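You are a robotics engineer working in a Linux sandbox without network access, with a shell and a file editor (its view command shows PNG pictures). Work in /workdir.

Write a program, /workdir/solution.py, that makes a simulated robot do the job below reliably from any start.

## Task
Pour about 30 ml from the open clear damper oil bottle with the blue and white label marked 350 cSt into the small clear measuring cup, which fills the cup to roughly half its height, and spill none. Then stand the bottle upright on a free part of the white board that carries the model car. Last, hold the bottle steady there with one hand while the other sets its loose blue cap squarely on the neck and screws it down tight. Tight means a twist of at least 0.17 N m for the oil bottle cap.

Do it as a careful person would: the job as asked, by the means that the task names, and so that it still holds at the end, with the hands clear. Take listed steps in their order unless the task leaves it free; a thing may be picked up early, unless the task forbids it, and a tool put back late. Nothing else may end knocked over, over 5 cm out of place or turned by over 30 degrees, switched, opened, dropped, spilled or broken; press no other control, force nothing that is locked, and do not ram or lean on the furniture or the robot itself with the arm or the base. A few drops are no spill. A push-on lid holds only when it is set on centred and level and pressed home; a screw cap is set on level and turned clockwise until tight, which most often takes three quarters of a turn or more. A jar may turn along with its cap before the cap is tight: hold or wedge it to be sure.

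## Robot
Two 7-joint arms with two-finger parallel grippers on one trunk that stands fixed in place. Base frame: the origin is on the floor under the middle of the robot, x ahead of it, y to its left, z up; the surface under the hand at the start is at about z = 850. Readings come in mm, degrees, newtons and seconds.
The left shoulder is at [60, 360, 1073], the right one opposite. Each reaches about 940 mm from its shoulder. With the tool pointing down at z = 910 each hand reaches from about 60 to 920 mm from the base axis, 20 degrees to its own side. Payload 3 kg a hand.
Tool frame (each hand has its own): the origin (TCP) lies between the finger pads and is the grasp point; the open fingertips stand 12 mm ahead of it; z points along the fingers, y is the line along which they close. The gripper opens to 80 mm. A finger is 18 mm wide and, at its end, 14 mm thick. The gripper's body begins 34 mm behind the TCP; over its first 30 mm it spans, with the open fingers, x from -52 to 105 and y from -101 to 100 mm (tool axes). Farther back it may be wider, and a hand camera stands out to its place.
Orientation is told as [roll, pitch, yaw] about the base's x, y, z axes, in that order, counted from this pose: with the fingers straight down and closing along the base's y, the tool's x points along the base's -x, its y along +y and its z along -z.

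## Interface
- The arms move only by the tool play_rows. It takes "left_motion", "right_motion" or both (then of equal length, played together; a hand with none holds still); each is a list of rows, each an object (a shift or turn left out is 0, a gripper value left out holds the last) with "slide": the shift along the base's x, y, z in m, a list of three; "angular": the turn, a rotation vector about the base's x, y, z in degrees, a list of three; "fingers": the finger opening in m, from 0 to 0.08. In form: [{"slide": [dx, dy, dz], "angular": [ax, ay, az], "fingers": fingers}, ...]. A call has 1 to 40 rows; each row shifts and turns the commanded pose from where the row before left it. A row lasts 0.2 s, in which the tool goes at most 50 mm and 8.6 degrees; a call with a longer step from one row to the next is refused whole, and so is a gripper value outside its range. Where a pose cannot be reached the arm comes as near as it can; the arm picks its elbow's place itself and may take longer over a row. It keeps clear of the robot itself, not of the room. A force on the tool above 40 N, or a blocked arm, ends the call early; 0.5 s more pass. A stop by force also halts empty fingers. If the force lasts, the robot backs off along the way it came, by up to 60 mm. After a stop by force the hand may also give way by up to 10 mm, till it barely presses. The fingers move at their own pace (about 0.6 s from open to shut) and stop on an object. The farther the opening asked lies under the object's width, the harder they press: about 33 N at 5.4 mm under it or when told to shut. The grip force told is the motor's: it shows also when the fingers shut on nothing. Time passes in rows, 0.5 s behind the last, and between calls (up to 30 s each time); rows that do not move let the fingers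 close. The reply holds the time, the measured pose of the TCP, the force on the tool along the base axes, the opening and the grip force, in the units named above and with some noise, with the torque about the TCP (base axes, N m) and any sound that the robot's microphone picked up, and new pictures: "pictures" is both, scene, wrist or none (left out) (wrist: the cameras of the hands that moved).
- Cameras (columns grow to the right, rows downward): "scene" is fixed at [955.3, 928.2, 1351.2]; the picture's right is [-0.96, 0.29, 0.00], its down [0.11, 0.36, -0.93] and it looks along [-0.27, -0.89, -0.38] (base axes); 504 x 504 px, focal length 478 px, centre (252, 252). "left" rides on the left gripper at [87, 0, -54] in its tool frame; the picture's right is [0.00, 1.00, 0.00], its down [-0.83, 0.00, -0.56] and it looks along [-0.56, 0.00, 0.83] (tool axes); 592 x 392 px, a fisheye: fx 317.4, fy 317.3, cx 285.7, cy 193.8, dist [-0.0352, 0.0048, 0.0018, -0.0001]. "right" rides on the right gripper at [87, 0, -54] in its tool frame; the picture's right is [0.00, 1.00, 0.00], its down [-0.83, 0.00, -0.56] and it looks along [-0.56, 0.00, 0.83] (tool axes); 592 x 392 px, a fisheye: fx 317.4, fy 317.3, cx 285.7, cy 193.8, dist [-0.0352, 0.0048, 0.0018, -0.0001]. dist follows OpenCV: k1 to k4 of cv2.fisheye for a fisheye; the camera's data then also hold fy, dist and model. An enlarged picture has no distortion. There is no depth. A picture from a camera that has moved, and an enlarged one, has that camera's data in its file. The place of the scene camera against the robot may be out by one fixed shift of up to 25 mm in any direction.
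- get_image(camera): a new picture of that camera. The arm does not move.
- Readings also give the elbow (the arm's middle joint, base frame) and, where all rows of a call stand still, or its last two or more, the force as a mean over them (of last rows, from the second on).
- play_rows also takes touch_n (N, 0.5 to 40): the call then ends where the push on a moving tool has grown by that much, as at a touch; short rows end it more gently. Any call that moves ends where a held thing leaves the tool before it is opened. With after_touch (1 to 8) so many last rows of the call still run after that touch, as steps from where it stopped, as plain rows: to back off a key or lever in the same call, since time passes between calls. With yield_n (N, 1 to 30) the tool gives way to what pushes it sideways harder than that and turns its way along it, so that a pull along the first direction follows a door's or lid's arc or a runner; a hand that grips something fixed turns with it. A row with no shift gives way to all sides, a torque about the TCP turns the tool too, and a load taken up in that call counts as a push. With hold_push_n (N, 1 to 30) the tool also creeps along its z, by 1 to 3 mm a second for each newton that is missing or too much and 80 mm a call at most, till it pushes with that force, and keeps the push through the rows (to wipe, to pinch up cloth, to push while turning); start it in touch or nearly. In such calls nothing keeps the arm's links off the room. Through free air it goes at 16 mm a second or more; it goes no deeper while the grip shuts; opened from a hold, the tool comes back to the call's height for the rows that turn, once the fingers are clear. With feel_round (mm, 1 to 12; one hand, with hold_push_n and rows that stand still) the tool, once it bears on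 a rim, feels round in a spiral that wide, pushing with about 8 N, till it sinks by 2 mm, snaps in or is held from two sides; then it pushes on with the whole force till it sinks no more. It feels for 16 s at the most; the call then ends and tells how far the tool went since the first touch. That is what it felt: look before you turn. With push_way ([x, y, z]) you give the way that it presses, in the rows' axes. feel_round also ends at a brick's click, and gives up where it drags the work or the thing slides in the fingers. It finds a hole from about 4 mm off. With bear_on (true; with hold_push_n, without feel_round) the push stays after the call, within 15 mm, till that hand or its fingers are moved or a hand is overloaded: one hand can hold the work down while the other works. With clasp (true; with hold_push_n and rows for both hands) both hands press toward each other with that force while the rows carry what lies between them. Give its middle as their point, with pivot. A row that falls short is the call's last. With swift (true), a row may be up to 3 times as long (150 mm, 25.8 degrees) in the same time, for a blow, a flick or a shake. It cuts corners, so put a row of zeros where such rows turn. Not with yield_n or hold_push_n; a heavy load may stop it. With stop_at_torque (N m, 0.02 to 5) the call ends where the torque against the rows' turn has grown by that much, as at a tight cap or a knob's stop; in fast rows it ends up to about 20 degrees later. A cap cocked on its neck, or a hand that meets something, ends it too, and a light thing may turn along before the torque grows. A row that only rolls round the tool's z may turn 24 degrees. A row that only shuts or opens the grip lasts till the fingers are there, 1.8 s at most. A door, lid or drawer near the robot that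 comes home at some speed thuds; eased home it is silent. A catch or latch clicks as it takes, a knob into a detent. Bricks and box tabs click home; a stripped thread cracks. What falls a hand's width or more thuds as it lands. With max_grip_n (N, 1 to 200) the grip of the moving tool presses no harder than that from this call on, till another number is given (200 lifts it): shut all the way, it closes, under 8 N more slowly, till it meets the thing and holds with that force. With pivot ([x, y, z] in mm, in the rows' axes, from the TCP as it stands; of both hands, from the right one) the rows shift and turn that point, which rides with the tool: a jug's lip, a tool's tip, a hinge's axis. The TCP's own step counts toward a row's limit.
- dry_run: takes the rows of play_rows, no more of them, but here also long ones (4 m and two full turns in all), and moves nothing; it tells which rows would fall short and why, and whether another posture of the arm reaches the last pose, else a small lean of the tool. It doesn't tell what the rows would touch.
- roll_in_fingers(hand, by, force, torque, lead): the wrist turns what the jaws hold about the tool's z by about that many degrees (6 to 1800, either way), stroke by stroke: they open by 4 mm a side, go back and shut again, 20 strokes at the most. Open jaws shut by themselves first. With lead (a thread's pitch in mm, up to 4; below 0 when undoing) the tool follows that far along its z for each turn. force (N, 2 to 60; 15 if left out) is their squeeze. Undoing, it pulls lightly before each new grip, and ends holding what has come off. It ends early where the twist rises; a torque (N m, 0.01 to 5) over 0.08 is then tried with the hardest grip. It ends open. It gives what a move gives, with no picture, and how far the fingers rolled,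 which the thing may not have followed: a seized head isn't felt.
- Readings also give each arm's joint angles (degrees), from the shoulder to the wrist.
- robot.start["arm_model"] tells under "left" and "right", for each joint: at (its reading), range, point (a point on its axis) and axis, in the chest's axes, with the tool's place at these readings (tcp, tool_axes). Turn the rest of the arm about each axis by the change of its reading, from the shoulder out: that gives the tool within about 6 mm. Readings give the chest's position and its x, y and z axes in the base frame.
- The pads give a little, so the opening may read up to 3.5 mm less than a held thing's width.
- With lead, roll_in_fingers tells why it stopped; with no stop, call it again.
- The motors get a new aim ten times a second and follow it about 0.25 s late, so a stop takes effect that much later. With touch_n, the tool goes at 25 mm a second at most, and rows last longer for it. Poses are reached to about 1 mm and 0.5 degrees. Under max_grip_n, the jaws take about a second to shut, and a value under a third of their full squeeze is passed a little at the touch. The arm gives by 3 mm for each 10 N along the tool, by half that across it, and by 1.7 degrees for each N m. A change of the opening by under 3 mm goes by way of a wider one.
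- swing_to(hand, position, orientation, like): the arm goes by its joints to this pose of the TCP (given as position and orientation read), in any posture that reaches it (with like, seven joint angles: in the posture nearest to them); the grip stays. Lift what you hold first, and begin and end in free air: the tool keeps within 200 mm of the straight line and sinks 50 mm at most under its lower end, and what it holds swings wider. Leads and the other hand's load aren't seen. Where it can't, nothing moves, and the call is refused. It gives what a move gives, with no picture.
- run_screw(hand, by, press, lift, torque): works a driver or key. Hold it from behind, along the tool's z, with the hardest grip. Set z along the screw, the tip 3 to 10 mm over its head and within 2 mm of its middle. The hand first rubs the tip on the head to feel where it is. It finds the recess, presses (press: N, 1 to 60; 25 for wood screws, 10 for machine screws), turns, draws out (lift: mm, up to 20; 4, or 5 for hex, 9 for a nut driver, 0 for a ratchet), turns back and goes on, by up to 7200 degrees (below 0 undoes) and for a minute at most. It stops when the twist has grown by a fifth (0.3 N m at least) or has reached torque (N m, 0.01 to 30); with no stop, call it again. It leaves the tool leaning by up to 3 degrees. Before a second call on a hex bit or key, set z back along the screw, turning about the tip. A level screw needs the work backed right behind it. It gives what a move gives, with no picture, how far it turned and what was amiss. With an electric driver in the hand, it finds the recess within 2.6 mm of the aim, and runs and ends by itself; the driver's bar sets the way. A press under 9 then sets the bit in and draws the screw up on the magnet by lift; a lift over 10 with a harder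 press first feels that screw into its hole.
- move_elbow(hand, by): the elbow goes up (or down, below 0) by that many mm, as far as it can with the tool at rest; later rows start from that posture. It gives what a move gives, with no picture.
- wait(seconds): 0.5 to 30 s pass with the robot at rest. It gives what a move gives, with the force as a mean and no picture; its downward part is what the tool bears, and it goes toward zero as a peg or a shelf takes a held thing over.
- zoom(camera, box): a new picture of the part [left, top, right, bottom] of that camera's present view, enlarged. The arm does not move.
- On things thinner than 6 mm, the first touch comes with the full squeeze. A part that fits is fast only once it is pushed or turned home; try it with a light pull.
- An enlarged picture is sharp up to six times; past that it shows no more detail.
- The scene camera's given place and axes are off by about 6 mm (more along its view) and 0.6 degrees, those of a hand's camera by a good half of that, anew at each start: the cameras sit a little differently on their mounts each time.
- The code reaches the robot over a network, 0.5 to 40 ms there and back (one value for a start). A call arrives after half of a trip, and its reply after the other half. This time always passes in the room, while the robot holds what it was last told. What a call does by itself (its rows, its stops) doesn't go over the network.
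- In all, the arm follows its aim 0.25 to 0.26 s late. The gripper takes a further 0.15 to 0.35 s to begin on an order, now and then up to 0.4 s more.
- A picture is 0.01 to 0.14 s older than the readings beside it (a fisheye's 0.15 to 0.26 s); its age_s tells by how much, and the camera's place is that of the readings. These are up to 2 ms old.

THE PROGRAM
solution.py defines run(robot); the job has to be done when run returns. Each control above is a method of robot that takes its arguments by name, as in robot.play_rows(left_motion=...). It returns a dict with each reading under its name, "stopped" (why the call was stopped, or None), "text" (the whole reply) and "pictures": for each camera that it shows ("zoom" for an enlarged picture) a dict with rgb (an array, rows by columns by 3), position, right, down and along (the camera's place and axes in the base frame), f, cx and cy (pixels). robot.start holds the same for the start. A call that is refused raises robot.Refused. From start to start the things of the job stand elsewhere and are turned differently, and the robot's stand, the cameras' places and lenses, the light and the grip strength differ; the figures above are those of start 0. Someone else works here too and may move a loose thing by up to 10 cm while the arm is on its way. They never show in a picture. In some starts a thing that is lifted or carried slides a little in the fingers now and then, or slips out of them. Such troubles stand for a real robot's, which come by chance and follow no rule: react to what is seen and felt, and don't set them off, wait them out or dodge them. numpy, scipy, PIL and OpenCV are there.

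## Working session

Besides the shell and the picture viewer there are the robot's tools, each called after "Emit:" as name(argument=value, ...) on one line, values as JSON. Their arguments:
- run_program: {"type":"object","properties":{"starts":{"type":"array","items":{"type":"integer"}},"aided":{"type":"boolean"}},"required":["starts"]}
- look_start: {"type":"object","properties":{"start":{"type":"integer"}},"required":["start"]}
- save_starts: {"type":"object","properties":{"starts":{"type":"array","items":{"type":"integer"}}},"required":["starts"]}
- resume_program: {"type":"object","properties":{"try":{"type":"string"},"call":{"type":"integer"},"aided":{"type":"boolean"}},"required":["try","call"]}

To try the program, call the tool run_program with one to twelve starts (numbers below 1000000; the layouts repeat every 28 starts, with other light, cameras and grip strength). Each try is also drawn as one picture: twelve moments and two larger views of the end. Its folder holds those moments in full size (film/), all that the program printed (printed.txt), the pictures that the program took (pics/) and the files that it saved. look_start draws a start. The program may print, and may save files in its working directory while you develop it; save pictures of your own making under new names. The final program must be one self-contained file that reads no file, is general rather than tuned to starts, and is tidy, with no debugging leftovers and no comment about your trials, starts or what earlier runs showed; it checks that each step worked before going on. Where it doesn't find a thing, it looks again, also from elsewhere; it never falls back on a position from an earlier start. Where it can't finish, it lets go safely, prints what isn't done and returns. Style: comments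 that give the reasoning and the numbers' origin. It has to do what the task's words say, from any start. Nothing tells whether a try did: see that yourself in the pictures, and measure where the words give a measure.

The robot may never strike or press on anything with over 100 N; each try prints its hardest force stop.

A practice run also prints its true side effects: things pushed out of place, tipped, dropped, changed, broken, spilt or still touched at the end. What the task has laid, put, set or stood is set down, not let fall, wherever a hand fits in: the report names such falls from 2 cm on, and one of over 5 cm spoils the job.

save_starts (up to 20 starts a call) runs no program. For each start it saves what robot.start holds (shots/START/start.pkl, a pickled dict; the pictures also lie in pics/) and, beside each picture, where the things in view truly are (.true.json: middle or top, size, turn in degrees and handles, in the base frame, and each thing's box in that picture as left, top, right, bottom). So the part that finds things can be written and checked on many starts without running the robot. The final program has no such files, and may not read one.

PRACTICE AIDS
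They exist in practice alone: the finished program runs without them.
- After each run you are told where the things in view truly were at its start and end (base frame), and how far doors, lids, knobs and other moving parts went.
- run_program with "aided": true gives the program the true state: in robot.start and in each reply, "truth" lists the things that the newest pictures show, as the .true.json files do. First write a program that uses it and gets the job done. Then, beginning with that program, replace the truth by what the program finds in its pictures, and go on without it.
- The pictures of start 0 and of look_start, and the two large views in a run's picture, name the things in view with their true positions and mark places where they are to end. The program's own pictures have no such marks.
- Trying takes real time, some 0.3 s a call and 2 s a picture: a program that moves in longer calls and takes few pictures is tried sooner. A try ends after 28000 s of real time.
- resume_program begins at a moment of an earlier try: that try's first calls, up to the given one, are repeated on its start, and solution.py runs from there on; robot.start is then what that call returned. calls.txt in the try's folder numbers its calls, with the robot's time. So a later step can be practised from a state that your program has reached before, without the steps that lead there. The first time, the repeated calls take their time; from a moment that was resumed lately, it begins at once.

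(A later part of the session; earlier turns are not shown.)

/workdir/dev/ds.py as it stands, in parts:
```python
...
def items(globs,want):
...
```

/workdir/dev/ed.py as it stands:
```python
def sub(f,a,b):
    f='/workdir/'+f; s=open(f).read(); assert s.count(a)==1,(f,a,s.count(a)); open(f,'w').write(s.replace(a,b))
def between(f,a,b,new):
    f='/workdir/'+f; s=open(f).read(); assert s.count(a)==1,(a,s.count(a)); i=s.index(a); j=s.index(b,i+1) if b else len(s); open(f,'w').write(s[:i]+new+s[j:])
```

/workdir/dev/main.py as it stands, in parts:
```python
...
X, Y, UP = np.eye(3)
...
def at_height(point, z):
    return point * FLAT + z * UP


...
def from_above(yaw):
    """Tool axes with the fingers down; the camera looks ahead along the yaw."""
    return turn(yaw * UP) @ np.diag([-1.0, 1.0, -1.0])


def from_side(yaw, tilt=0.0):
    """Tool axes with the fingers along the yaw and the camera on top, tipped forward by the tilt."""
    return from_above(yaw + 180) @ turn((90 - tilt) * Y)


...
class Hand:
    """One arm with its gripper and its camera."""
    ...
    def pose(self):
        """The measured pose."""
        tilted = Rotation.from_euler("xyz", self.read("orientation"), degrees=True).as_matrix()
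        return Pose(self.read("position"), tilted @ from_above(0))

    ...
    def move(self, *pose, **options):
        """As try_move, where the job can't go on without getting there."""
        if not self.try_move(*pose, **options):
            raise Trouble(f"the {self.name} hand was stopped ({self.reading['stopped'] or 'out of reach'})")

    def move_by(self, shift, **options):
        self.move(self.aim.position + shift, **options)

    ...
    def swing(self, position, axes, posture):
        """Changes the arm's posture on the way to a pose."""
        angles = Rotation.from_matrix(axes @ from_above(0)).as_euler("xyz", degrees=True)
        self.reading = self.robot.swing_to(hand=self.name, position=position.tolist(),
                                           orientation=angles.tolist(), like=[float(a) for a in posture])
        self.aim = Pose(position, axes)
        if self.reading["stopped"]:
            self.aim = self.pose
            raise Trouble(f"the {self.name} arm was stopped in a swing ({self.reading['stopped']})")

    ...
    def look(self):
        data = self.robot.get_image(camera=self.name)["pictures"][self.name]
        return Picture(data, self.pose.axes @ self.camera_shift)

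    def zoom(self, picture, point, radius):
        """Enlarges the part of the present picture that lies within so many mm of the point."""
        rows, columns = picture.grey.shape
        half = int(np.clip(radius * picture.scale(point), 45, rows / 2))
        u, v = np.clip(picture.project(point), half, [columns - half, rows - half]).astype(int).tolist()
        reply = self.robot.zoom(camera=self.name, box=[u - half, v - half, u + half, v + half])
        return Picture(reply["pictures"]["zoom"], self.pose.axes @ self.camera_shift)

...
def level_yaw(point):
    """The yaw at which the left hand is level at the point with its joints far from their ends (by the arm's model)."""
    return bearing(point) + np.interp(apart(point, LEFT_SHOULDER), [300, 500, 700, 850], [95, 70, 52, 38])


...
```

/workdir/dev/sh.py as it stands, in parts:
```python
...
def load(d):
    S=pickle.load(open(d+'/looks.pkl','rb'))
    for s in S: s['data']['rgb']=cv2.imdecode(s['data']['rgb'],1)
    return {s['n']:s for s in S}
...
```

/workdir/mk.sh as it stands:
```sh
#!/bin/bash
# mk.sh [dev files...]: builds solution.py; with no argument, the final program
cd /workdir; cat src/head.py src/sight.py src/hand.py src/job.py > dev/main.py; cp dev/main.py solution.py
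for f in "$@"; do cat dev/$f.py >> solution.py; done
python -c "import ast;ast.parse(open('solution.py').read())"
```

Emit:
run_program(starts=[280,285,286,292,294], aided=false)

```text
start 280: the program ran to its end; ended at 211 s after 165 calls; force stops 0; side effects: none; picture: runs/022_start280/film.png
truly, at the start (base frame, mm): damper oil bottle middle [539.0, -17.0, 905.0], turned -8.0 degrees; measuring cup middle [693.0, 359.0, 882.0], turned -15.0 degrees; set-up board middle [908.0, 50.0, 860.0], turned -90.0 degrees; oil bottle cap middle [680.0, -170.0, 861.0], turned -90.0 degrees; spur gear middle [760.0, -254.0, 859.0], turned -90.0 degrees; parts tray middle [760.0, -280.0, 863.0], turned -90.0 degrees; spur gear middle [760.0, -304.0, 859.0], turned -90.0 degrees; wheel hub middle [749.0, 4.0, 904.0], turned to 0.0 degrees (shut 0.0, open 360.0); dusting brush middle [738.0, -444.0, 858.0], turned -20.0 degrees; pinion gear middle [771.0, 17.0, 907.0], turned to -0.0 degrees (shut 0.0, open 360.0); rear axle middle [749.0, 42.0, 904.0], turned to 0.0 degrees (shut 0.0, open 360.0); hex driver middle [915.0, -376.0, 938.0], turned -90.0 degrees; cleaning swab middle [815.0, 302.0, 855.0], turned -22.0 degrees; hex driver middle [915.0, -412.0, 938.0], turned -90.0 degrees; battery pack middle [750.0, 470.0, 862.0], turned -83.0 degrees; nut driver middle [956.0, -216.0, 862.0], turned 65.0 degrees
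truly, at the end (base frame, mm): damper oil bottle middle [736.0, -70.0, 922.0], turned -13.0 degrees; measuring cup middle [693.0, 359.0, 882.0], turned -15.0 degrees; set-up board middle [908.0, 50.0, 860.0], turned -90.0 degrees; oil bottle cap middle [736.0, -70.0, 973.0], turned 70.0 degrees; wheel hub middle [749.0, 4.0, 904.0], turned to 0.0 degrees (shut 0.0, open 360.0); pinion gear middle [771.0, 17.0, 907.0], turned to -0.0 degrees (shut 0.0, open 360.0); rear axle middle [749.0, 42.0, 904.0], turned to 0.0 degrees (shut 0.0, open 360.0); spur gear middle [760.0, -254.0, 859.0], turned -90.0 degrees; parts tray middle [760.0, -280.0, 863.0], turned -90.0 degrees; plus battery plug middle [822.0, 85.0, 913.0], turned -69.0 degrees; model car chassis middle [873.0, 50.0, 918.0], turned -90.0 degrees; car stand middle [840.0, 56.0, 877.0], turned -90.0 degrees; plus battery lead middle [853.0, 78.0, 914.0]; spur gear middle [760.0, -304.0, 859.0], turned -90.0 degrees; minus battery lead middle [851.0, 69.0, 903.0]; tie rod middle [934.0, 33.0, 914.0], turned to -0.0 degrees (shut -15.0, open 15.0)
truly, parts that move: wheel hub turns from 0 (shut) to 360 (open) degrees: 0 at the start, 0 to 0 on the way, 0 at the end; pinion gear turns from 0 (shut) to 360 (open) degrees: -0 at the start, -0 to -0 on the way, -0 at the end; rear axle turns from 0 (shut) to 360 (open) degrees: 0 at the start, 0 to 0 on the way, 0 at the end; tie rod turns from -15 (shut) to 15 (open) degrees: 0 at the start, 0 to 0 on the way, -0 at the end; tie rod turns from -15 (shut) to 15 (open) degrees: 0 at the start, 0 to 0 on the way, 0 at the end; tie rod turns from -15 (shut) to 15 (open) degrees: -0 at the start, -0 to -0 on the way, -0 at the end; steering knuckle turns from -8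 (shut) to 95 (open) degrees: 0 at the start, 0 to 0 on the way, 0 at the end; stub axle turns from 0 (shut) to 360 (open) degrees: -0 at the start, -0 to -0 on the way, -0 at the end
solution.py:644: UserWarning: Gimbal lock detected. Setting third angle to zero since it is not possible to uniquely determine all angles.
  if self.reach_for_bottle(turns):
Poured about 29 ml.
The bottle stands on the board.
The cap is tight at 0.28 N m.

start 285: the program ran to its end; ended at 208 s after 166 calls; force stops 0; side effects: none; picture: runs/022_start285/film.png
truly, at the start (base frame, mm): damper oil bottle middle [404.0, 42.0, 905.0], turned 163.0 degrees; measuring cup middle [641.0, 339.0, 882.0], turned 56.0 degrees; set-up board middle [858.0, 50.0, 860.0], turned -90.0 degrees; cleaning swab middle [765.0, 302.0, 855.0], turned -22.0 degrees; battery pack middle [700.0, 470.0, 862.0], turned -83.0 degrees; oil bottle cap middle [630.0, -170.0, 861.0], turned -90.0 degrees; rear axle middle [699.0, 42.0, 904.0], turned to 0.0 degrees (shut 0.0, open 360.0); battery pack middle [768.0, 425.0, 862.0], turned -86.0 degrees; wheel hub middle [699.0, 4.0, 904.0], turned to 0.0 degrees (shut 0.0, open 360.0); gear grease lid middle [842.0, 156.0, 884.0], turned -87.0 degrees; jar holder middle [842.0, 156.0, 879.0], turned -108.0 degrees; gear grease jar middle [842.0, 156.0, 877.0], turned -87.0 degrees; battery pack middle [835.0, 420.0, 862.0], turned -93.0 degrees; spur gear middle [710.0, -254.0, 859.0], turned -90.0 degrees; model car chassis middle [823.0, 50.0, 918.0], turned -90.0 degrees; transmitter power switch middle [905.0, 538.0, 1043.0], slid to 0.0 (shut 0.0, open 10.0)
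truly, at the end (base frame, mm): damper oil bottle middle [678.0, -61.0, 922.0], turned 138.0 degrees; measuring cup middle [641.0, 339.0, 882.0], turned 56.0 degrees; set-up board middle [858.0, 50.0, 860.0], turned -90.0 degrees; oil bottle cap middle [678.0, -61.0, 973.0], turned 66.0 degrees; wheel hub middle [699.0, 4.0, 904.0], turned to 0.0 degrees (shut 0.0, open 360.0); pinion gear middle [721.0, 17.0, 907.0], turned to -0.0 degrees (shut 0.0, open 360.0); rear axle middle [699.0, 42.0, 904.0], turned to 0.0 degrees (shut 0.0, open 360.0); spur gear middle [710.0, -254.0, 859.0], turned -90.0 degrees; parts tray middle [710.0, -280.0, 863.0], turned -90.0 degrees; plus battery plug middle [772.0, 85.0, 913.0], turned -69.0 degrees; model car chassis middle [823.0, 50.0, 918.0], turned -90.0 degrees; car stand middle [790.0, 56.0, 877.0], turned -90.0 degrees; plus battery lead middle [803.0, 78.0, 914.0]; minus battery lead middle [801.0, 69.0, 903.0]; spur gear middle [710.0, -304.0, 859.0], turned -90.0 degrees; tie rod middle [884.0, 33.0, 914.0], turned to -0.0 degrees (shut -15.0, open 15.0)
truly, parts that move: rear axle turns from 0 (shut) to 360 (open) degrees: 0 at the start, 0 to 0 on the way, 0 at the end; wheel hub turns from 0 (shut) to 360 (open) degrees: 0 at the start, 0 to 0 on the way, 0 at the end; transmitter power switch slides from 0 (shut) to 10 (open) mm: 0 at the start, 0 to 0 on the way, 0 at the end; lap timer reset key slides from 0 (shut) to 1 (open) mm: -0 at the start, -0 to -0 on the way, -0 at the end; transmitter steering wheel turns from 0 (shut) to 35 (open) degrees: 0 at the start, 0 to 0 on the way, 0 at the end; pinion gear turns from 0 (shut) to 360 (open) degrees: -0 at the start, -0 to -0 on the way, -0 at the end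; tie rod turns from -15 (shut) to 15 (open) degrees: 0 at the start, 0 to 0 on the way, -0 at the end; car power switch slides from 0 (shut) to 4 (open) mm: 0 at the start, 0 to 0 on the way, 0 at the end
solution.py:644: UserWarning: Gimbal lock detected. Setting third angle to zero since it is not possible to uniquely determine all angles.
  if self.reach_for_bottle(turns):
Poured about 31 ml.
The bottle stands on the board.
The cap is tight at 0.27 N m.

start 286: the program ran to its end; ended at 220 s after 178 calls; force stops 0; side effects: none; picture: runs/022_start286/film.png
truly, at the start (base frame, mm): damper oil bottle middle [425.0, -14.0, 905.0], turned 62.0 degrees; measuring cup middle [574.0, 459.0, 882.0], turned 155.0 degrees; set-up board middle [808.0, 100.0, 860.0], turned -90.0 degrees; oil bottle cap middle [580.0, -120.0, 861.0], turned -90.0 degrees; spur gear middle [660.0, -204.0, 859.0], turned -90.0 degrees; parts tray middle [660.0, -230.0, 863.0], turned -90.0 degrees; spur gear middle [660.0, -254.0, 859.0], turned -90.0 degrees; wheel hub middle [649.0, 54.0, 904.0], turned to 0.0 degrees (shut 0.0, open 360.0); pinion gear middle [671.0, 67.0, 907.0], turned to -0.0 degrees (shut 0.0, open 360.0); rear axle middle [649.0, 92.0, 904.0], turned to 0.0 degrees (shut 0.0, open 360.0); dusting brush middle [638.0, -394.0, 858.0], turned -20.0 degrees; nut driver middle [856.0, -166.0, 862.0], turned 65.0 degrees; hex driver middle [815.0, -326.0, 938.0], turned -90.0 degrees; hex driver middle [815.0, -362.0, 938.0], turned -90.0 degrees; model car chassis middle [773.0, 100.0, 918.0], turned -90.0 degrees; cleaning swab middle [715.0, 352.0, 855.0], turned -22.0 degrees
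truly, at the end (base frame, mm): damper oil bottle middle [627.0, -13.0, 922.0], turned 54.0 degrees; measuring cup middle [574.0, 459.0, 882.0], turned 155.0 degrees; set-up board middle [808.0, 100.0, 860.0], turned -90.0 degrees; oil bottle cap middle [627.0, -13.0, 973.0], turned 68.0 degrees; wheel hub middle [649.0, 54.0, 904.0], turned to 0.0 degrees (shut 0.0, open 360.0); pinion gear middle [671.0, 67.0, 907.0], turned to -0.0 degrees (shut 0.0, open 360.0); rear axle middle [649.0, 92.0, 904.0], turned to 0.0 degrees (shut 0.0, open 360.0); spur gear middle [660.0, -204.0, 859.0], turned -90.0 degrees; parts tray middle [660.0, -230.0, 863.0], turned -90.0 degrees; plus battery plug middle [722.0, 135.0, 913.0], turned -69.0 degrees; model car chassis middle [773.0, 100.0, 918.0], turned -90.0 degrees; car stand middle [740.0, 106.0, 877.0], turned -90.0 degrees; plus battery lead middle [753.0, 128.0, 914.0]; minus battery lead middle [751.0, 119.0, 903.0]; spur gear middle [660.0, -254.0, 859.0], turned -90.0 degrees; tie rod middle [835.0, 83.0, 914.0], turned to -0.0 degrees (shut -15.0, open 15.0)
truly, parts that move: wheel hub turns from 0 (shut) to 360 (open) degrees: 0 at the start, 0 to 0 on the way, 0 at the end; pinion gear turns from 0 (shut) to 360 (open) degrees: -0 at the start, -0 to -0 on the way, -0 at the end; rear axle turns from 0 (shut) to 360 (open) degrees: 0 at the start, 0 to 0 on the way, 0 at the end; tie rod turns from -15 (shut) to 15 (open) degrees: 0 at the start, 0 to 0 on the way, 0 at the end; tie rod turns from -15 (shut) to 15 (open) degrees: -0 at the start, -0 to -0 on the way, -0 at the end; lap timer reset key slides from 0 (shut) to 1 (open) mm: -0 at the start, -0 to -0 on the way, -0 at the end; lap timer start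 key slides from 0 (shut) to 1 (open) mm: -0 at the start, -0 to -0 on the way, -0 at the end; tie rod turns from -15 (shut) to 15 (open) degrees: -0 at the start, -0 to -0 on the way, -0 at the end
solution.py:644: UserWarning: Gimbal lock detected. Setting third angle to zero since it is not possible to uniquely determine all angles.
  if self.reach_for_bottle(turns):
Poured about 30 ml.
The bottle stands on the board.
The cap is tight at 0.28 N m.

start 292: the program ran to its end; ended at 210 s after 170 calls; force stops 0; side effects: none; picture: runs/022_start292/film.png
truly, at the start (base frame, mm): damper oil bottle middle [539.0, 137.0, 905.0], turned -53.0 degrees; measuring cup middle [675.0, 265.0, 882.0], turned 117.0 degrees; set-up board middle [908.0, 50.0, 860.0], turned -90.0 degrees; oil bottle cap middle [680.0, -170.0, 861.0], turned -90.0 degrees; wheel hub middle [749.0, 4.0, 904.0], turned to 0.0 degrees (shut 0.0, open 360.0); pinion gear middle [771.0, 17.0, 907.0], turned to -0.0 degrees (shut 0.0, open 360.0); rear axle middle [749.0, 42.0, 904.0], turned to 0.0 degrees (shut 0.0, open 360.0); spur gear middle [760.0, -254.0, 859.0], turned -90.0 degrees; parts tray middle [760.0, -280.0, 863.0], turned -90.0 degrees; spur gear middle [760.0, -304.0, 859.0], turned -90.0 degrees; battery pack middle [750.0, 470.0, 862.0], turned -83.0 degrees; model car chassis middle [873.0, 50.0, 918.0], turned -90.0 degrees; plus battery lead middle [853.0, 78.0, 914.0]; car stand middle [840.0, 56.0, 877.0], turned -90.0 degrees; cleaning swab middle [815.0, 302.0, 855.0], turned -22.0 degrees; battery pack middle [818.0, 425.0, 862.0], turned -86.0 degrees
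truly, at the end (base frame, mm): damper oil bottle middle [729.0, -70.0, 922.0], turned -84.0 degrees; measuring cup middle [675.0, 265.0, 882.0], turned 117.0 degrees; set-up board middle [908.0, 50.0, 860.0], turned -90.0 degrees; oil bottle cap middle [729.0, -70.0, 973.0], turned 61.0 degrees; wheel hub middle [749.0, 4.0, 904.0], turned to 0.0 degrees (shut 0.0, open 360.0); pinion gear middle [771.0, 17.0, 907.0], turned to -0.0 degrees (shut 0.0, open 360.0); rear axle middle [749.0, 42.0, 904.0], turned to 0.0 degrees (shut 0.0, open 360.0); spur gear middle [760.0, -254.0, 859.0], turned -90.0 degrees; parts tray middle [760.0, -280.0, 863.0], turned -90.0 degrees; plus battery plug middle [822.0, 85.0, 913.0], turned -69.0 degrees; model car chassis middle [873.0, 50.0, 918.0], turned -90.0 degrees; spur gear middle [760.0, -304.0, 859.0], turned -90.0 degrees; plus battery lead middle [853.0, 78.0, 914.0]; minus battery lead middle [851.0, 69.0, 903.0]; car stand middle [840.0, 56.0, 877.0], turned -90.0 degrees; minus battery plug middle [829.0, 80.0, 891.0], turned -127.0 degrees
truly, parts that move: wheel hub turns from 0 (shut) to 360 (open) degrees: 0 at the start, 0 to 0 on the way, 0 at the end; pinion gear turns from 0 (shut) to 360 (open) degrees: -0 at the start, -0 to -0 on the way, -0 at the end; rear axle turns from 0 (shut) to 360 (open) degrees: 0 at the start, 0 to 0 on the way, 0 at the end; tie rod turns from -15 (shut) to 15 (open) degrees: 0 at the start, 0 to 0 on the way, 0 at the end; tie rod turns from -15 (shut) to 15 (open) degrees: -0 at the start, -0 to -0 on the way, -0 at the end; tie rod turns from -15 (shut) to 15 (open) degrees: 0 at the start, 0 to 0 on the way, -0 at the end; steering knuckle turns from -8 (shut) to 95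 (open) degrees: 0 at the start, 0 to 0 on the way, 0 at the end; stub axle turns from 0 (shut) to 360 (open) degrees: -0 at the start, -0 to -0 on the way, -0 at the end
solution.py:644: UserWarning: Gimbal lock detected. Setting third angle to zero since it is not possible to uniquely determine all angles.
  if self.reach_for_bottle(turns):
Poured about 29 ml.
The bottle stands on the board.
The cap is tight at 0.26 N m.

start 294: the program ran to its end; ended at 213 s after 166 calls; force stops 0; side effects: none; picture: runs/022_start294/film.png
truly, at the start (base frame, mm): damper oil bottle middle [512.0, -207.0, 905.0], turned 132.0 degrees; measuring cup middle [581.0, 384.0, 882.0], turned 3.0 degrees; set-up board middle [808.0, 0.0, 860.0], turned -90.0 degrees; oil bottle cap middle [580.0, -220.0, 861.0], turned -90.0 degrees; cleaning swab middle [715.0, 252.0, 855.0], turned -22.0 degrees; rear axle middle [649.0, -8.0, 904.0], turned to 0.0 degrees (shut 0.0, open 360.0); plus battery lead middle [753.0, 28.0, 914.0]; gear grease lid middle [792.0, 106.0, 884.0], turned -87.0 degrees; minus battery lead middle [751.0, 19.0, 903.0]; pinion gear middle [671.0, -33.0, 907.0], turned to -0.0 degrees (shut 0.0, open 360.0); spur gear middle [660.0, -304.0, 859.0], turned -90.0 degrees; parts tray middle [660.0, -330.0, 863.0], turned -90.0 degrees; jar holder middle [792.0, 106.0, 879.0], turned -108.0 degrees; spur gear middle [660.0, -354.0, 859.0], turned -90.0 degrees; gear grease jar middle [792.0, 106.0, 877.0], turned -87.0 degrees; wheel hub middle [649.0, -46.0, 904.0], turned to 0.0 degrees (shut 0.0, open 360.0)
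truly, at the end (base frame, mm): damper oil bottle middle [628.0, -111.0, 922.0], turned 140.0 degrees; measuring cup middle [581.0, 384.0, 882.0], turned 2.0 degrees; set-up board middle [808.0, 0.0, 860.0], turned -90.0 degrees; oil bottle cap middle [628.0, -111.0, 973.0], turned 65.0 degrees; wheel hub middle [649.0, -46.0, 904.0], turned to 0.0 degrees (shut 0.0, open 360.0); pinion gear middle [671.0, -33.0, 907.0], turned to -0.0 degrees (shut 0.0, open 360.0); rear axle middle [649.0, -8.0, 904.0], turned to 0.0 degrees (shut 0.0, open 360.0); spur gear middle [660.0, -304.0, 859.0], turned -90.0 degrees; parts tray middle [660.0, -330.0, 863.0], turned -90.0 degrees; plus battery plug middle [722.0, 35.0, 913.0], turned -69.0 degrees; car stand middle [740.0, 6.0, 877.0], turned -90.0 degrees; model car chassis middle [773.0, 0.0, 918.0], turned -90.0 degrees; plus battery lead middle [753.0, 28.0, 914.0]; minus battery lead middle [751.0, 19.0, 903.0]; spur gear middle [660.0, -354.0, 859.0], turned -90.0 degrees; tie rod middle [834.0, -17.0, 914.0], turned to -0.0 degrees (shut -15.0, open 15.0)
truly, parts that move: rear axle turns from 0 (shut) to 360 (open) degrees: 0 at the start, 0 to 0 on the way, 0 at the end; pinion gear turns from 0 (shut) to 360 (open) degrees: -0 at the start, -0 to -0 on the way, -0 at the end; wheel hub turns from 0 (shut) to 360 (open) degrees: 0 at the start, 0 to 0 on the way, 0 at the end; transmitter steering wheel turns from 0 (shut) to 35 (open) degrees: 0 at the start, 0 to 0 on the way, 0 at the end; transmitter power switch slides from 0 (shut) to 10 (open) mm: 0 at the start, 0 to 0 on the way, 0 at the end; lap timer reset key slides from 0 (shut) to 1 (open) mm: -0 at the start, -0 to -0 on the way, -0 at the end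; tie rod turns from -15 (shut) to 15 (open) degrees: 0 at the start, 0 to 0 on the way, -0 at the end; lap timer start key slides from 0 (shut) to 1 (open) mm: -0 at the start, -0 to -0 on the way, -0 at the end
solution.py:644: UserWarning: Gimbal lock detected. Setting third angle to zero since it is not possible to uniquely determine all angles.
  if self.reach_for_bottle(turns):
Poured about 31 ml.
The bottle stands on the board.
The cap is tight at 0.27 N m.
```

View /workdir/runs/022_start292/film.png

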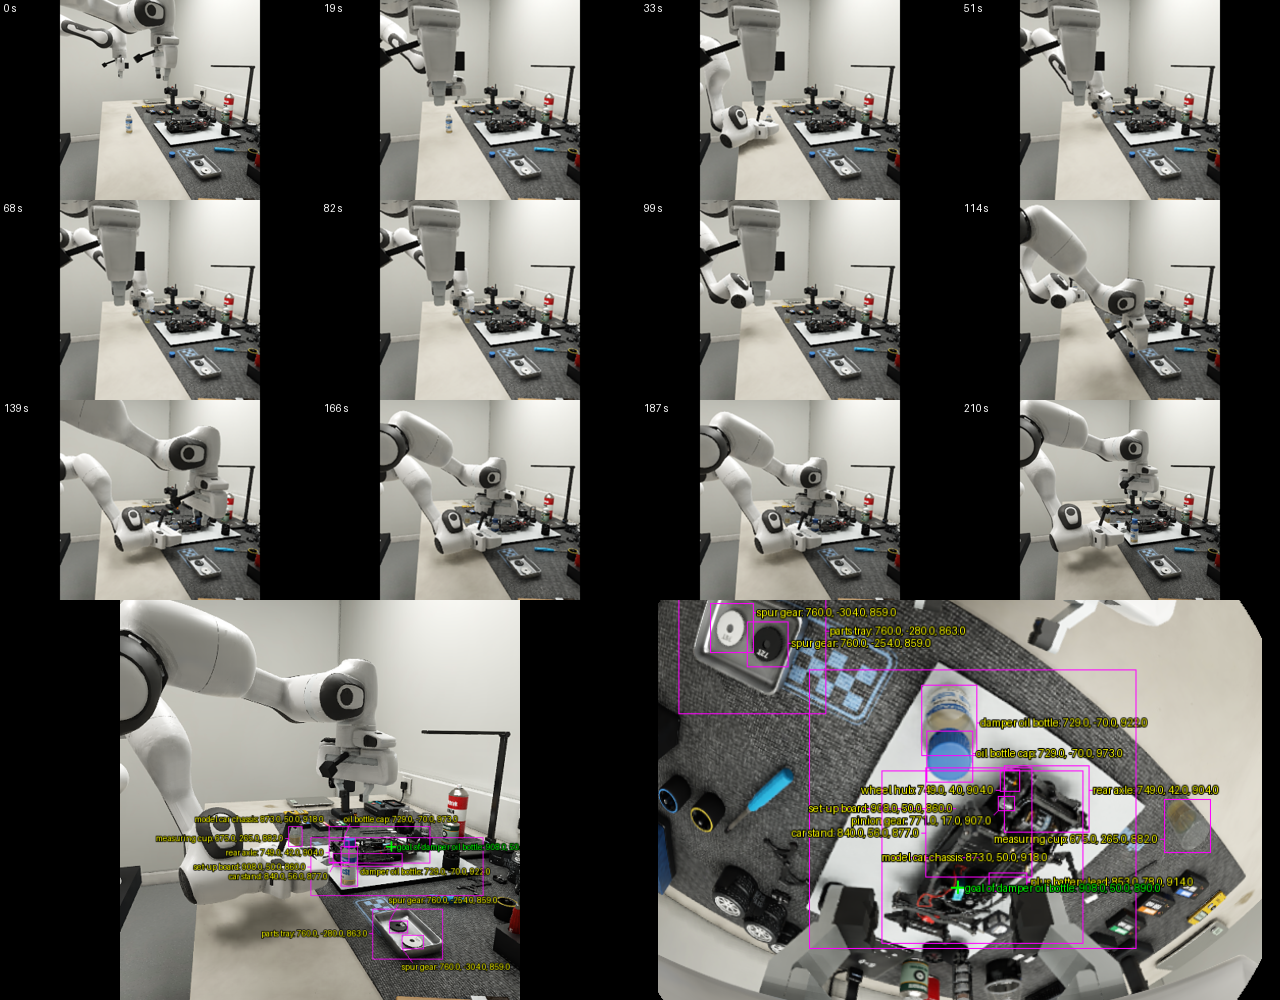

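```bash
cd /workdir && ls runs/022_start292 runs/022_start292/film; ls runs/022_start292/pics | wc -l; ls runs/022_start292/pics | head -100 | tr '\n' ' '; cat runs/022_start292/calls.txt | cut -c1-150 | sed -n 1,170p
```

```text
runs/022_start292:
calls.txt
film
film.png
pics
printed.txt
solution.py

runs/022_start292/film:
00_0s.png
01_19s.png
02_33s.png
03_51s.png
04_68s.png
05_82s.png
06_99s.png
07_114s.png
08_139s.png
09_166s.png
10_187s.png
11_210s.png
164
000_left.json 000_left.png 000_right.json 000_right.png 000_scene.json 000_scene.png 003_left.json 003_left.png 004_zoom.json 004_zoom.png 007_left.json 007_left.png 008_zoom.json 008_zoom.png 011_left.json 011_left.png 012_zoom.json 012_zoom.png 015_left.json 015_left.png 016_zoom.json 016_zoom.png 020_left.json 020_left.png 021_zoom.json 021_zoom.png 024_left.json 024_left.png 025_zoom.json 025_zoom.png 027_left.json 027_left.png 028_zoom.json 028_zoom.png 033_left.json 033_left.png 035_left.json 035_left.png 038_left.json 038_left.png 040_left.json 040_left.png 041_left.json 041_left.png 042_zoom.json 042_zoom.png 045_left.json 045_left.png 047_left.json 047_left.png 048_zoom.json 048_zoom.png 052_left.json 052_left.png 053_left.json 053_left.png 054_zoom.json 054_zoom.png 058_left.json 058_left.png 059_left.json 059_left.png 060_zoom.json 060_zoom.png 064_left.json 064_left.png 065_left.json 065_left.png 066_zoom.json 066_zoom.png 070_left.json 070_left.png 071_left.json 071_left.png 072_zoom.json 072_zoom.png 076_left.json 076_left.png 077_left.json 077_left.png 078_zoom.json 078_zoom.png 081_left.json 081_left.png 082_left.json 082_left.png 083_zoom.json 083_zoom.png 087_left.json 087_left.png 088_left.json 088_left.png 089_zoom.json 089_zoom.png 095_left.json 095_left.png 097_left.json 097_left.png 100_left.json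 100_left.png 1 3.3 s play_rows
2 4.5 s play_rows
3 4.5 s get_image
4 5.5 s zoom
5 8.9 s play_rows
6 8.9 s get_image
7 11.2 s zoom
8 14.6 s play_rows
9 14.6 s get_image
10 14.6 s zoom
11 18.8 s play_rows
12 18.8 s get_image
13 18.8 s zoom
14 20.2 s play_rows
15 22.8 s swing_to
16 23.7 s play_rows
17 23.7 s get_image
18 23.7 s zoom
19 26.1 s play_rows
20 26.1 s get_image
21 26.1 s zoom
22 27.7 s play_rows
23 27.7 s get_image
24 27.7 s zoom
25 30.8 s play_rows
26 32.6 s play_rows
27 34.3 s play_rows
28 34.3 s get_image
29 36.8 s play_rows
30 36.8 s get_image
31 38.4 s play_rows
32 38.4 s get_image
33 42.7 s play_rows
34 42.7 s get_image
35 42.8 s get_image
36 42.9 s zoom
37 45.9 s play_rows
38 45.9 s get_image
39 48.0 s play_rows
40 48.0 s get_image
41 48.0 s zoom
42 51.1 s play_rows
43 54.6 s wait
44 54.6 s get_image
45 54.8 s get_image
46 54.8 s zoom
47 56.7 s play_rows
48 60.2 s wait
49 60.2 s get_image
50 60.4 s get_image
51 60.4 s zoom
52 62.3 s play_rows
53 65.8 s wait
54 65.8 s get_image
55 66.0 s get_image
56 66.0 s zoom
57 68.0 s play_rows
58 71.5 s wait
59 71.5 s get_image
60 71.6 s get_image
61 71.6 s zoom
62 72.8 s play_rows
63 76.3 s wait
64 76.3 s get_image
65 76.4 s get_image
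66 76.4 s zoom
67 77.4 s play_rows
68 80.9 s wait
69 80.9 s get_image
70 81.1 s get_image
71 81.1 s zoom
72 82.1 s play_rows
73 85.6 s wait
74 85.6 s get_image
75 85.7 s get_image
76 85.7 s zoom
77 88.3 s play_rows
78 90.8 s wait
79 93.3 s play_rows
80 93.3 s get_image
81 96.9 s play_rows
82 96.9 s get_image
83 99.2 s play_rows
84 99.2 s get_image
85 102.4 s play_rows
86 102.4 s get_image
87 103.3 s play_rows
88 103.3 s get_image
89 104.0 s zoom
90 108.2 s play_rows
91 108.2 s get_image
92 108.2 s zoom
93 112.3 s play_rows
94 112.3 s get_image
95 112.4 s zoom
96 114.2 s play_rows
97 114.2 s get_image
98 114.2 s zoom
99 116.9 s play_rows
100 118.8 s play_rows
101 120.3 s play_rows
102 120.3 s get_image
103 120.3 s zoom
104 123.7 s play_rows
105 123.7 s get_image
106 123.7 s zoom
107 125.8 s play_rows
108 125.8 s get_image
109 125.9 s zoom
110 131.1 s play_rows
111 131.1 s get_image
112 133.7 s play_rows
113 133.7 s get_image
114 133.8 s get_image
115 135.0 s play_rows
116 137.4 s play_rows
117 138.5 s play_rows
118 138.5 s get_image
119 138.5 s zoom
120 140.1 s play_rows
121 141.7 s play_rows
122 141.7 s get_image
123 141.8 s zoom
124 145.5 s play_rows
125 145.5 s get_image
126 145.6 s zoom
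127 147.7 s play_rows
128 148.7 s wait
129 148.7 s get_image
130 148.7 s zoom
131 149.9 s play_rows
132 153.4 s play_rows
133 154.5 s play_rows
134 155.4 s play_rows
135 156.6 s play_rows
136 160.3 s play_rows
137 161.8 s play_rows
138 165.5 s play_rows
139 166.6 s play_rows
140 170.3 s play_rows
141 172.3 s play_rows
142 176.0 s play_rows
143 177.1 s play_rows
144 180.8 s play_rows
145 182.8 s play_rows
146 186.7 s play_rows
147 187.8 s play_rows
148 189.2 s play_rows
149 190.3 s play_rows
150 191.3 s wait
151 192.3 s wait
152 193.4 s play_rows
153 194.4 s wait
154 195.4 s wait
155 196.5 s play_rows
156 197.5 s wait
157 198.5 s wait
158 199.4 s play_rows
159 202.3 s play_rows
160 202.3 s get_image
161 202.3 s zoom
162 203.5 s play_rows
163 203.5 s get_image
164 203.5 s zoom
165 204.5 s play_rows
166 205.4 s play_rows
167 205.4 s get_image
168 205.4 s zoom
169 206.4 s play_rows
170 209.8 s play_rows
```

```bash
cd /workdir && python - <<'EOF'
import sys
sys.path.insert(0,'dev')
from ed import sub
sub('src/hand.py','''        """Changes the arm's posture on the way to a pose."""
        angles = Rotation.from_matrix(axes @ from_above(0)).as_euler("xyz", degrees=True)
''','''        """Changes the arm's posture on the way to a pose in which the fingers close along a level line."""
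        angles = np.degrees([0, np.arctan2(axes[2, 0], -axes[2, 2]), np.arctan2(-axes[0, 1], axes[1, 1])])
''')
EOF
./mk.sh && python - <<'EOF'
import numpy as np, solution as s
from scipy.spatial.transform import Rotation as R
for ax in [s.from_above(0), s.from_side(30), s.from_side(-120), s.from_side(75,20), s.from_above(100)]:
    a=np.degrees([0, np.arctan2(ax[2, 0], -ax[2, 2]), np.arctan2(-ax[0, 1], ax[1, 1])])
    print(a.round(1), np.abs(R.from_euler('xyz',a,degrees=True).as_matrix()@s.from_above(0)-ax).max())
EOF
cat > dev/side.py <<'EOF'


def run(robot):
    import os
    from PIL import Image
    left = Hand(robot, "left")
    cup = np.array(CUP_AT, float)
    yaw = level_yaw(cup) - 25
    left.move_by(np.array([-60, 60, 100.]), speed=100)
    ax = from_side(yaw)
    left.move(at_height(cup, 1050) - 150 * ax[:, 2], ax, speed=120)
    # camera tipped up so that it is as low as may be
    left.move(at_height(cup, 912) - 150 * ax[:, 2], ax, speed=80)
    p = left.look()
    z = left.zoom(p, cup + 29 * UP, 45)
    Image.fromarray(z.data["rgb"]).save("side.png")
    print("eye", z.eye)
EOF
cp dev/main.py solution.py; echo "CUP_AT=(675,265,853)" >> solution.py; cat dev/side.py >> solution.py
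```

```text
[ 0.  0. -0.] 0.0
[   0.   90. -150.] 4.440892098500626e-16
[ 0. 90. 60.] 1.1102230246251565e-16
[   0.   70. -105.] 3.0531133177191805e-16
[  0.   0. 100.] 0.0
```

Emit:
resume_program(try="022_start292", call=170)

```text
start 292: the program ran to its end; ended at 220 s after 5 calls; force stops 0; side effects: none; picture: runs/023_start292/film.png
truly, at the start (base frame, mm): damper oil bottle middle [539.0, 137.0, 905.0], turned -53.0 degrees; measuring cup middle [675.0, 265.0, 882.0], turned 117.0 degrees; set-up board middle [908.0, 50.0, 860.0], turned -90.0 degrees; oil bottle cap middle [680.0, -170.0, 861.0], turned -90.0 degrees; wheel hub middle [749.0, 4.0, 904.0], turned to 0.0 degrees (shut 0.0, open 360.0); pinion gear middle [771.0, 17.0, 907.0], turned to -0.0 degrees (shut 0.0, open 360.0); rear axle middle [749.0, 42.0, 904.0], turned to 0.0 degrees (shut 0.0, open 360.0); spur gear middle [760.0, -254.0, 859.0], turned -90.0 degrees; parts tray middle [760.0, -280.0, 863.0], turned -90.0 degrees; spur gear middle [760.0, -304.0, 859.0], turned -90.0 degrees; battery pack middle [750.0, 470.0, 862.0], turned -83.0 degrees; model car chassis middle [873.0, 50.0, 918.0], turned -90.0 degrees; plus battery lead middle [853.0, 78.0, 914.0]; car stand middle [840.0, 56.0, 877.0], turned -90.0 degrees; cleaning swab middle [815.0, 302.0, 855.0], turned -22.0 degrees; battery pack middle [818.0, 425.0, 862.0], turned -86.0 degrees
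truly, at the end (base frame, mm): damper oil bottle middle [729.0, -70.0, 922.0], turned -84.0 degrees; measuring cup middle [675.0, 265.0, 882.0], turned 117.0 degrees; set-up board middle [908.0, 50.0, 860.0], turned -90.0 degrees; oil bottle cap middle [729.0, -70.0, 973.0], turned 61.0 degrees; wheel hub middle [749.0, 4.0, 904.0], turned to 0.0 degrees (shut 0.0, open 360.0); pinion gear middle [771.0, 17.0, 907.0], turned to -0.0 degrees (shut 0.0, open 360.0); rear axle middle [749.0, 42.0, 904.0], turned to 0.0 degrees (shut 0.0, open 360.0); model car chassis middle [873.0, 50.0, 918.0], turned -90.0 degrees; plus battery lead middle [853.0, 78.0, 914.0]; minus battery lead middle [851.0, 69.0, 903.0]; car stand middle [840.0, 56.0, 877.0], turned -90.0 degrees; tie rod middle [934.0, 33.0, 914.0], turned to -0.0 degrees (shut -15.0, open 15.0); tie rod middle [918.0, 71.0, 916.0], turned to 0.0 degrees (shut -15.0, open 15.0); spur gear middle [760.0, -254.0, 859.0], turned -90.0 degrees; steering knuckle middle [957.0, -1.0, 900.0], turned to 0.0 degrees (shut -8.0, open 95.0); cleaning swab middle [815.0, 302.0, 855.0], turned -22.0 degrees
truly, parts that move: wheel hub turns from 0 (shut) to 360 (open) degrees: 0 at the start, 0 to 0 on the way, 0 at the end; pinion gear turns from 0 (shut) to 360 (open) degrees: -0 at the start, -0 to -0 on the way, -0 at the end; rear axle turns from 0 (shut) to 360 (open) degrees: 0 at the start, 0 to 0 on the way, 0 at the end; tie rod turns from -15 (shut) to 15 (open) degrees: 0 at the start, 0 to 0 on the way, 0 at the end; tie rod turns from -15 (shut) to 15 (open) degrees: -0 at the start, -0 to -0 on the way, -0 at the end; tie rod turns from -15 (shut) to 15 (open) degrees: 0 at the start, 0 to 0 on the way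, 0 at the end; steering knuckle turns from -8 (shut) to 95 (open) degrees: 0 at the start, 0 to 0 on the way, 0 at the end
eye [490.9 177.9 998.7]
```

```bash
cd /workdir && ./mk.sh && ls runs/023_start292 runs/023_start292/pics && tail -5 solution.py
```

```text
runs/023_start292:
calls.txt
film
film.png
pics
printed.txt
side.png
solution.py

runs/023_start292/pics:
203_left.json
203_left.png
204_zoom.json
204_zoom.png
        print(f"Stopped: {trouble}. Not done: {', '.join(name for name, _ in steps)}.")
    try:
        job.let_go()
    except (Trouble, robot.Refused) as trouble:
        print(f"The hands couldn't be cleared: {trouble}.")
```

```bash
cd /workdir && python - <<'EOF'
import numpy as np, json, cv2, solution as s
from PIL import Image
d=json.load(open('runs/023_start292/pics/204_zoom.json'))
rgb=np.array(Image.open('runs/023_start292/pics/204_zoom.png').convert('RGB'))
print({k:v for k,v in d.items() if k!='rgb'}, rgb.shape)
im=Image.fromarray(rgb).resize((900,900),Image.LANCZOS); im.save('view/a.png')
EOF
```

```text
{'position': [490.9, 177.9, 998.7], 'right': [0.428, -0.9038, 0.0031], 'down': [-0.5066, -0.2427, -0.8273], 'along': [0.7484, 0.3525, -0.5618], 'f': 1504.1, 'cx': 299.5, 'cy': 420.1, 'age_s': 0.231} (592, 592, 3)
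```

View /workdir/view/a.png

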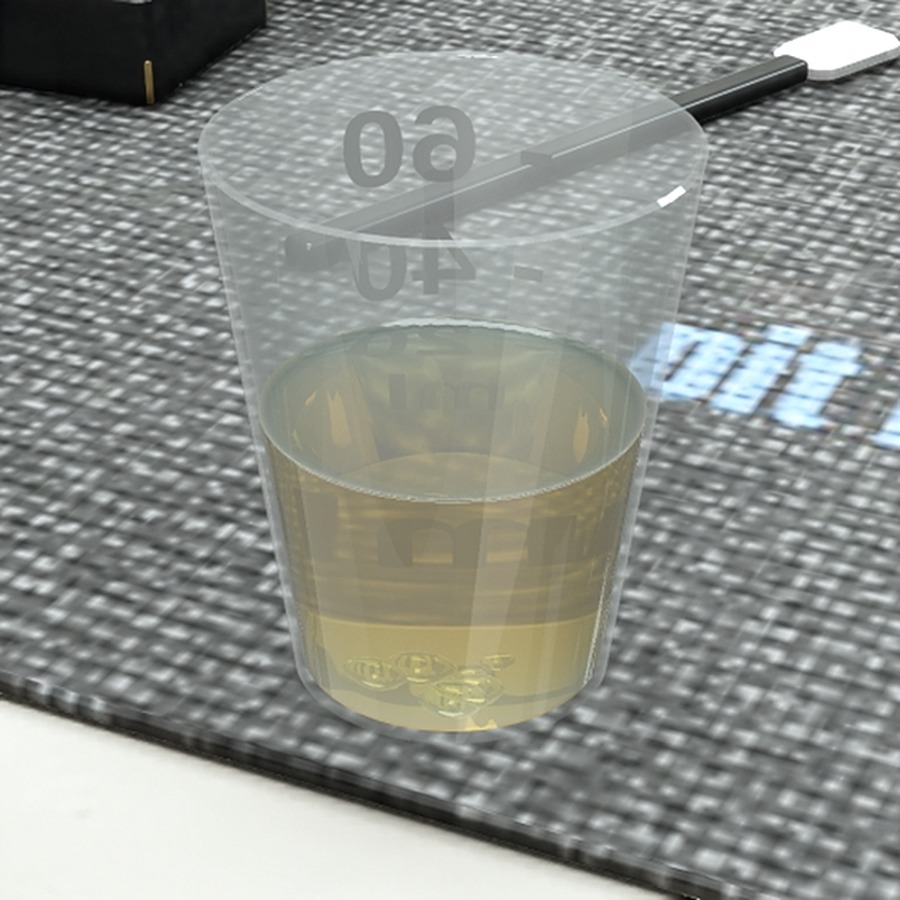

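```bash
cd /workdir && ./mk.sh && cmp solution.py dev/main.py && md5sum solution.py && ls runs | sed 's/.*start//' | sort -n | uniq | tr '\n' ' '
```

```text
15f51ac86c410511815794ec03317172  solution.py
0 1 2 3 4 5 6 7 8 9 10 11 12 13 14 15 16 17 18 19 20 21 22 23 24 25 26 27 280 285 286 292 294 
```

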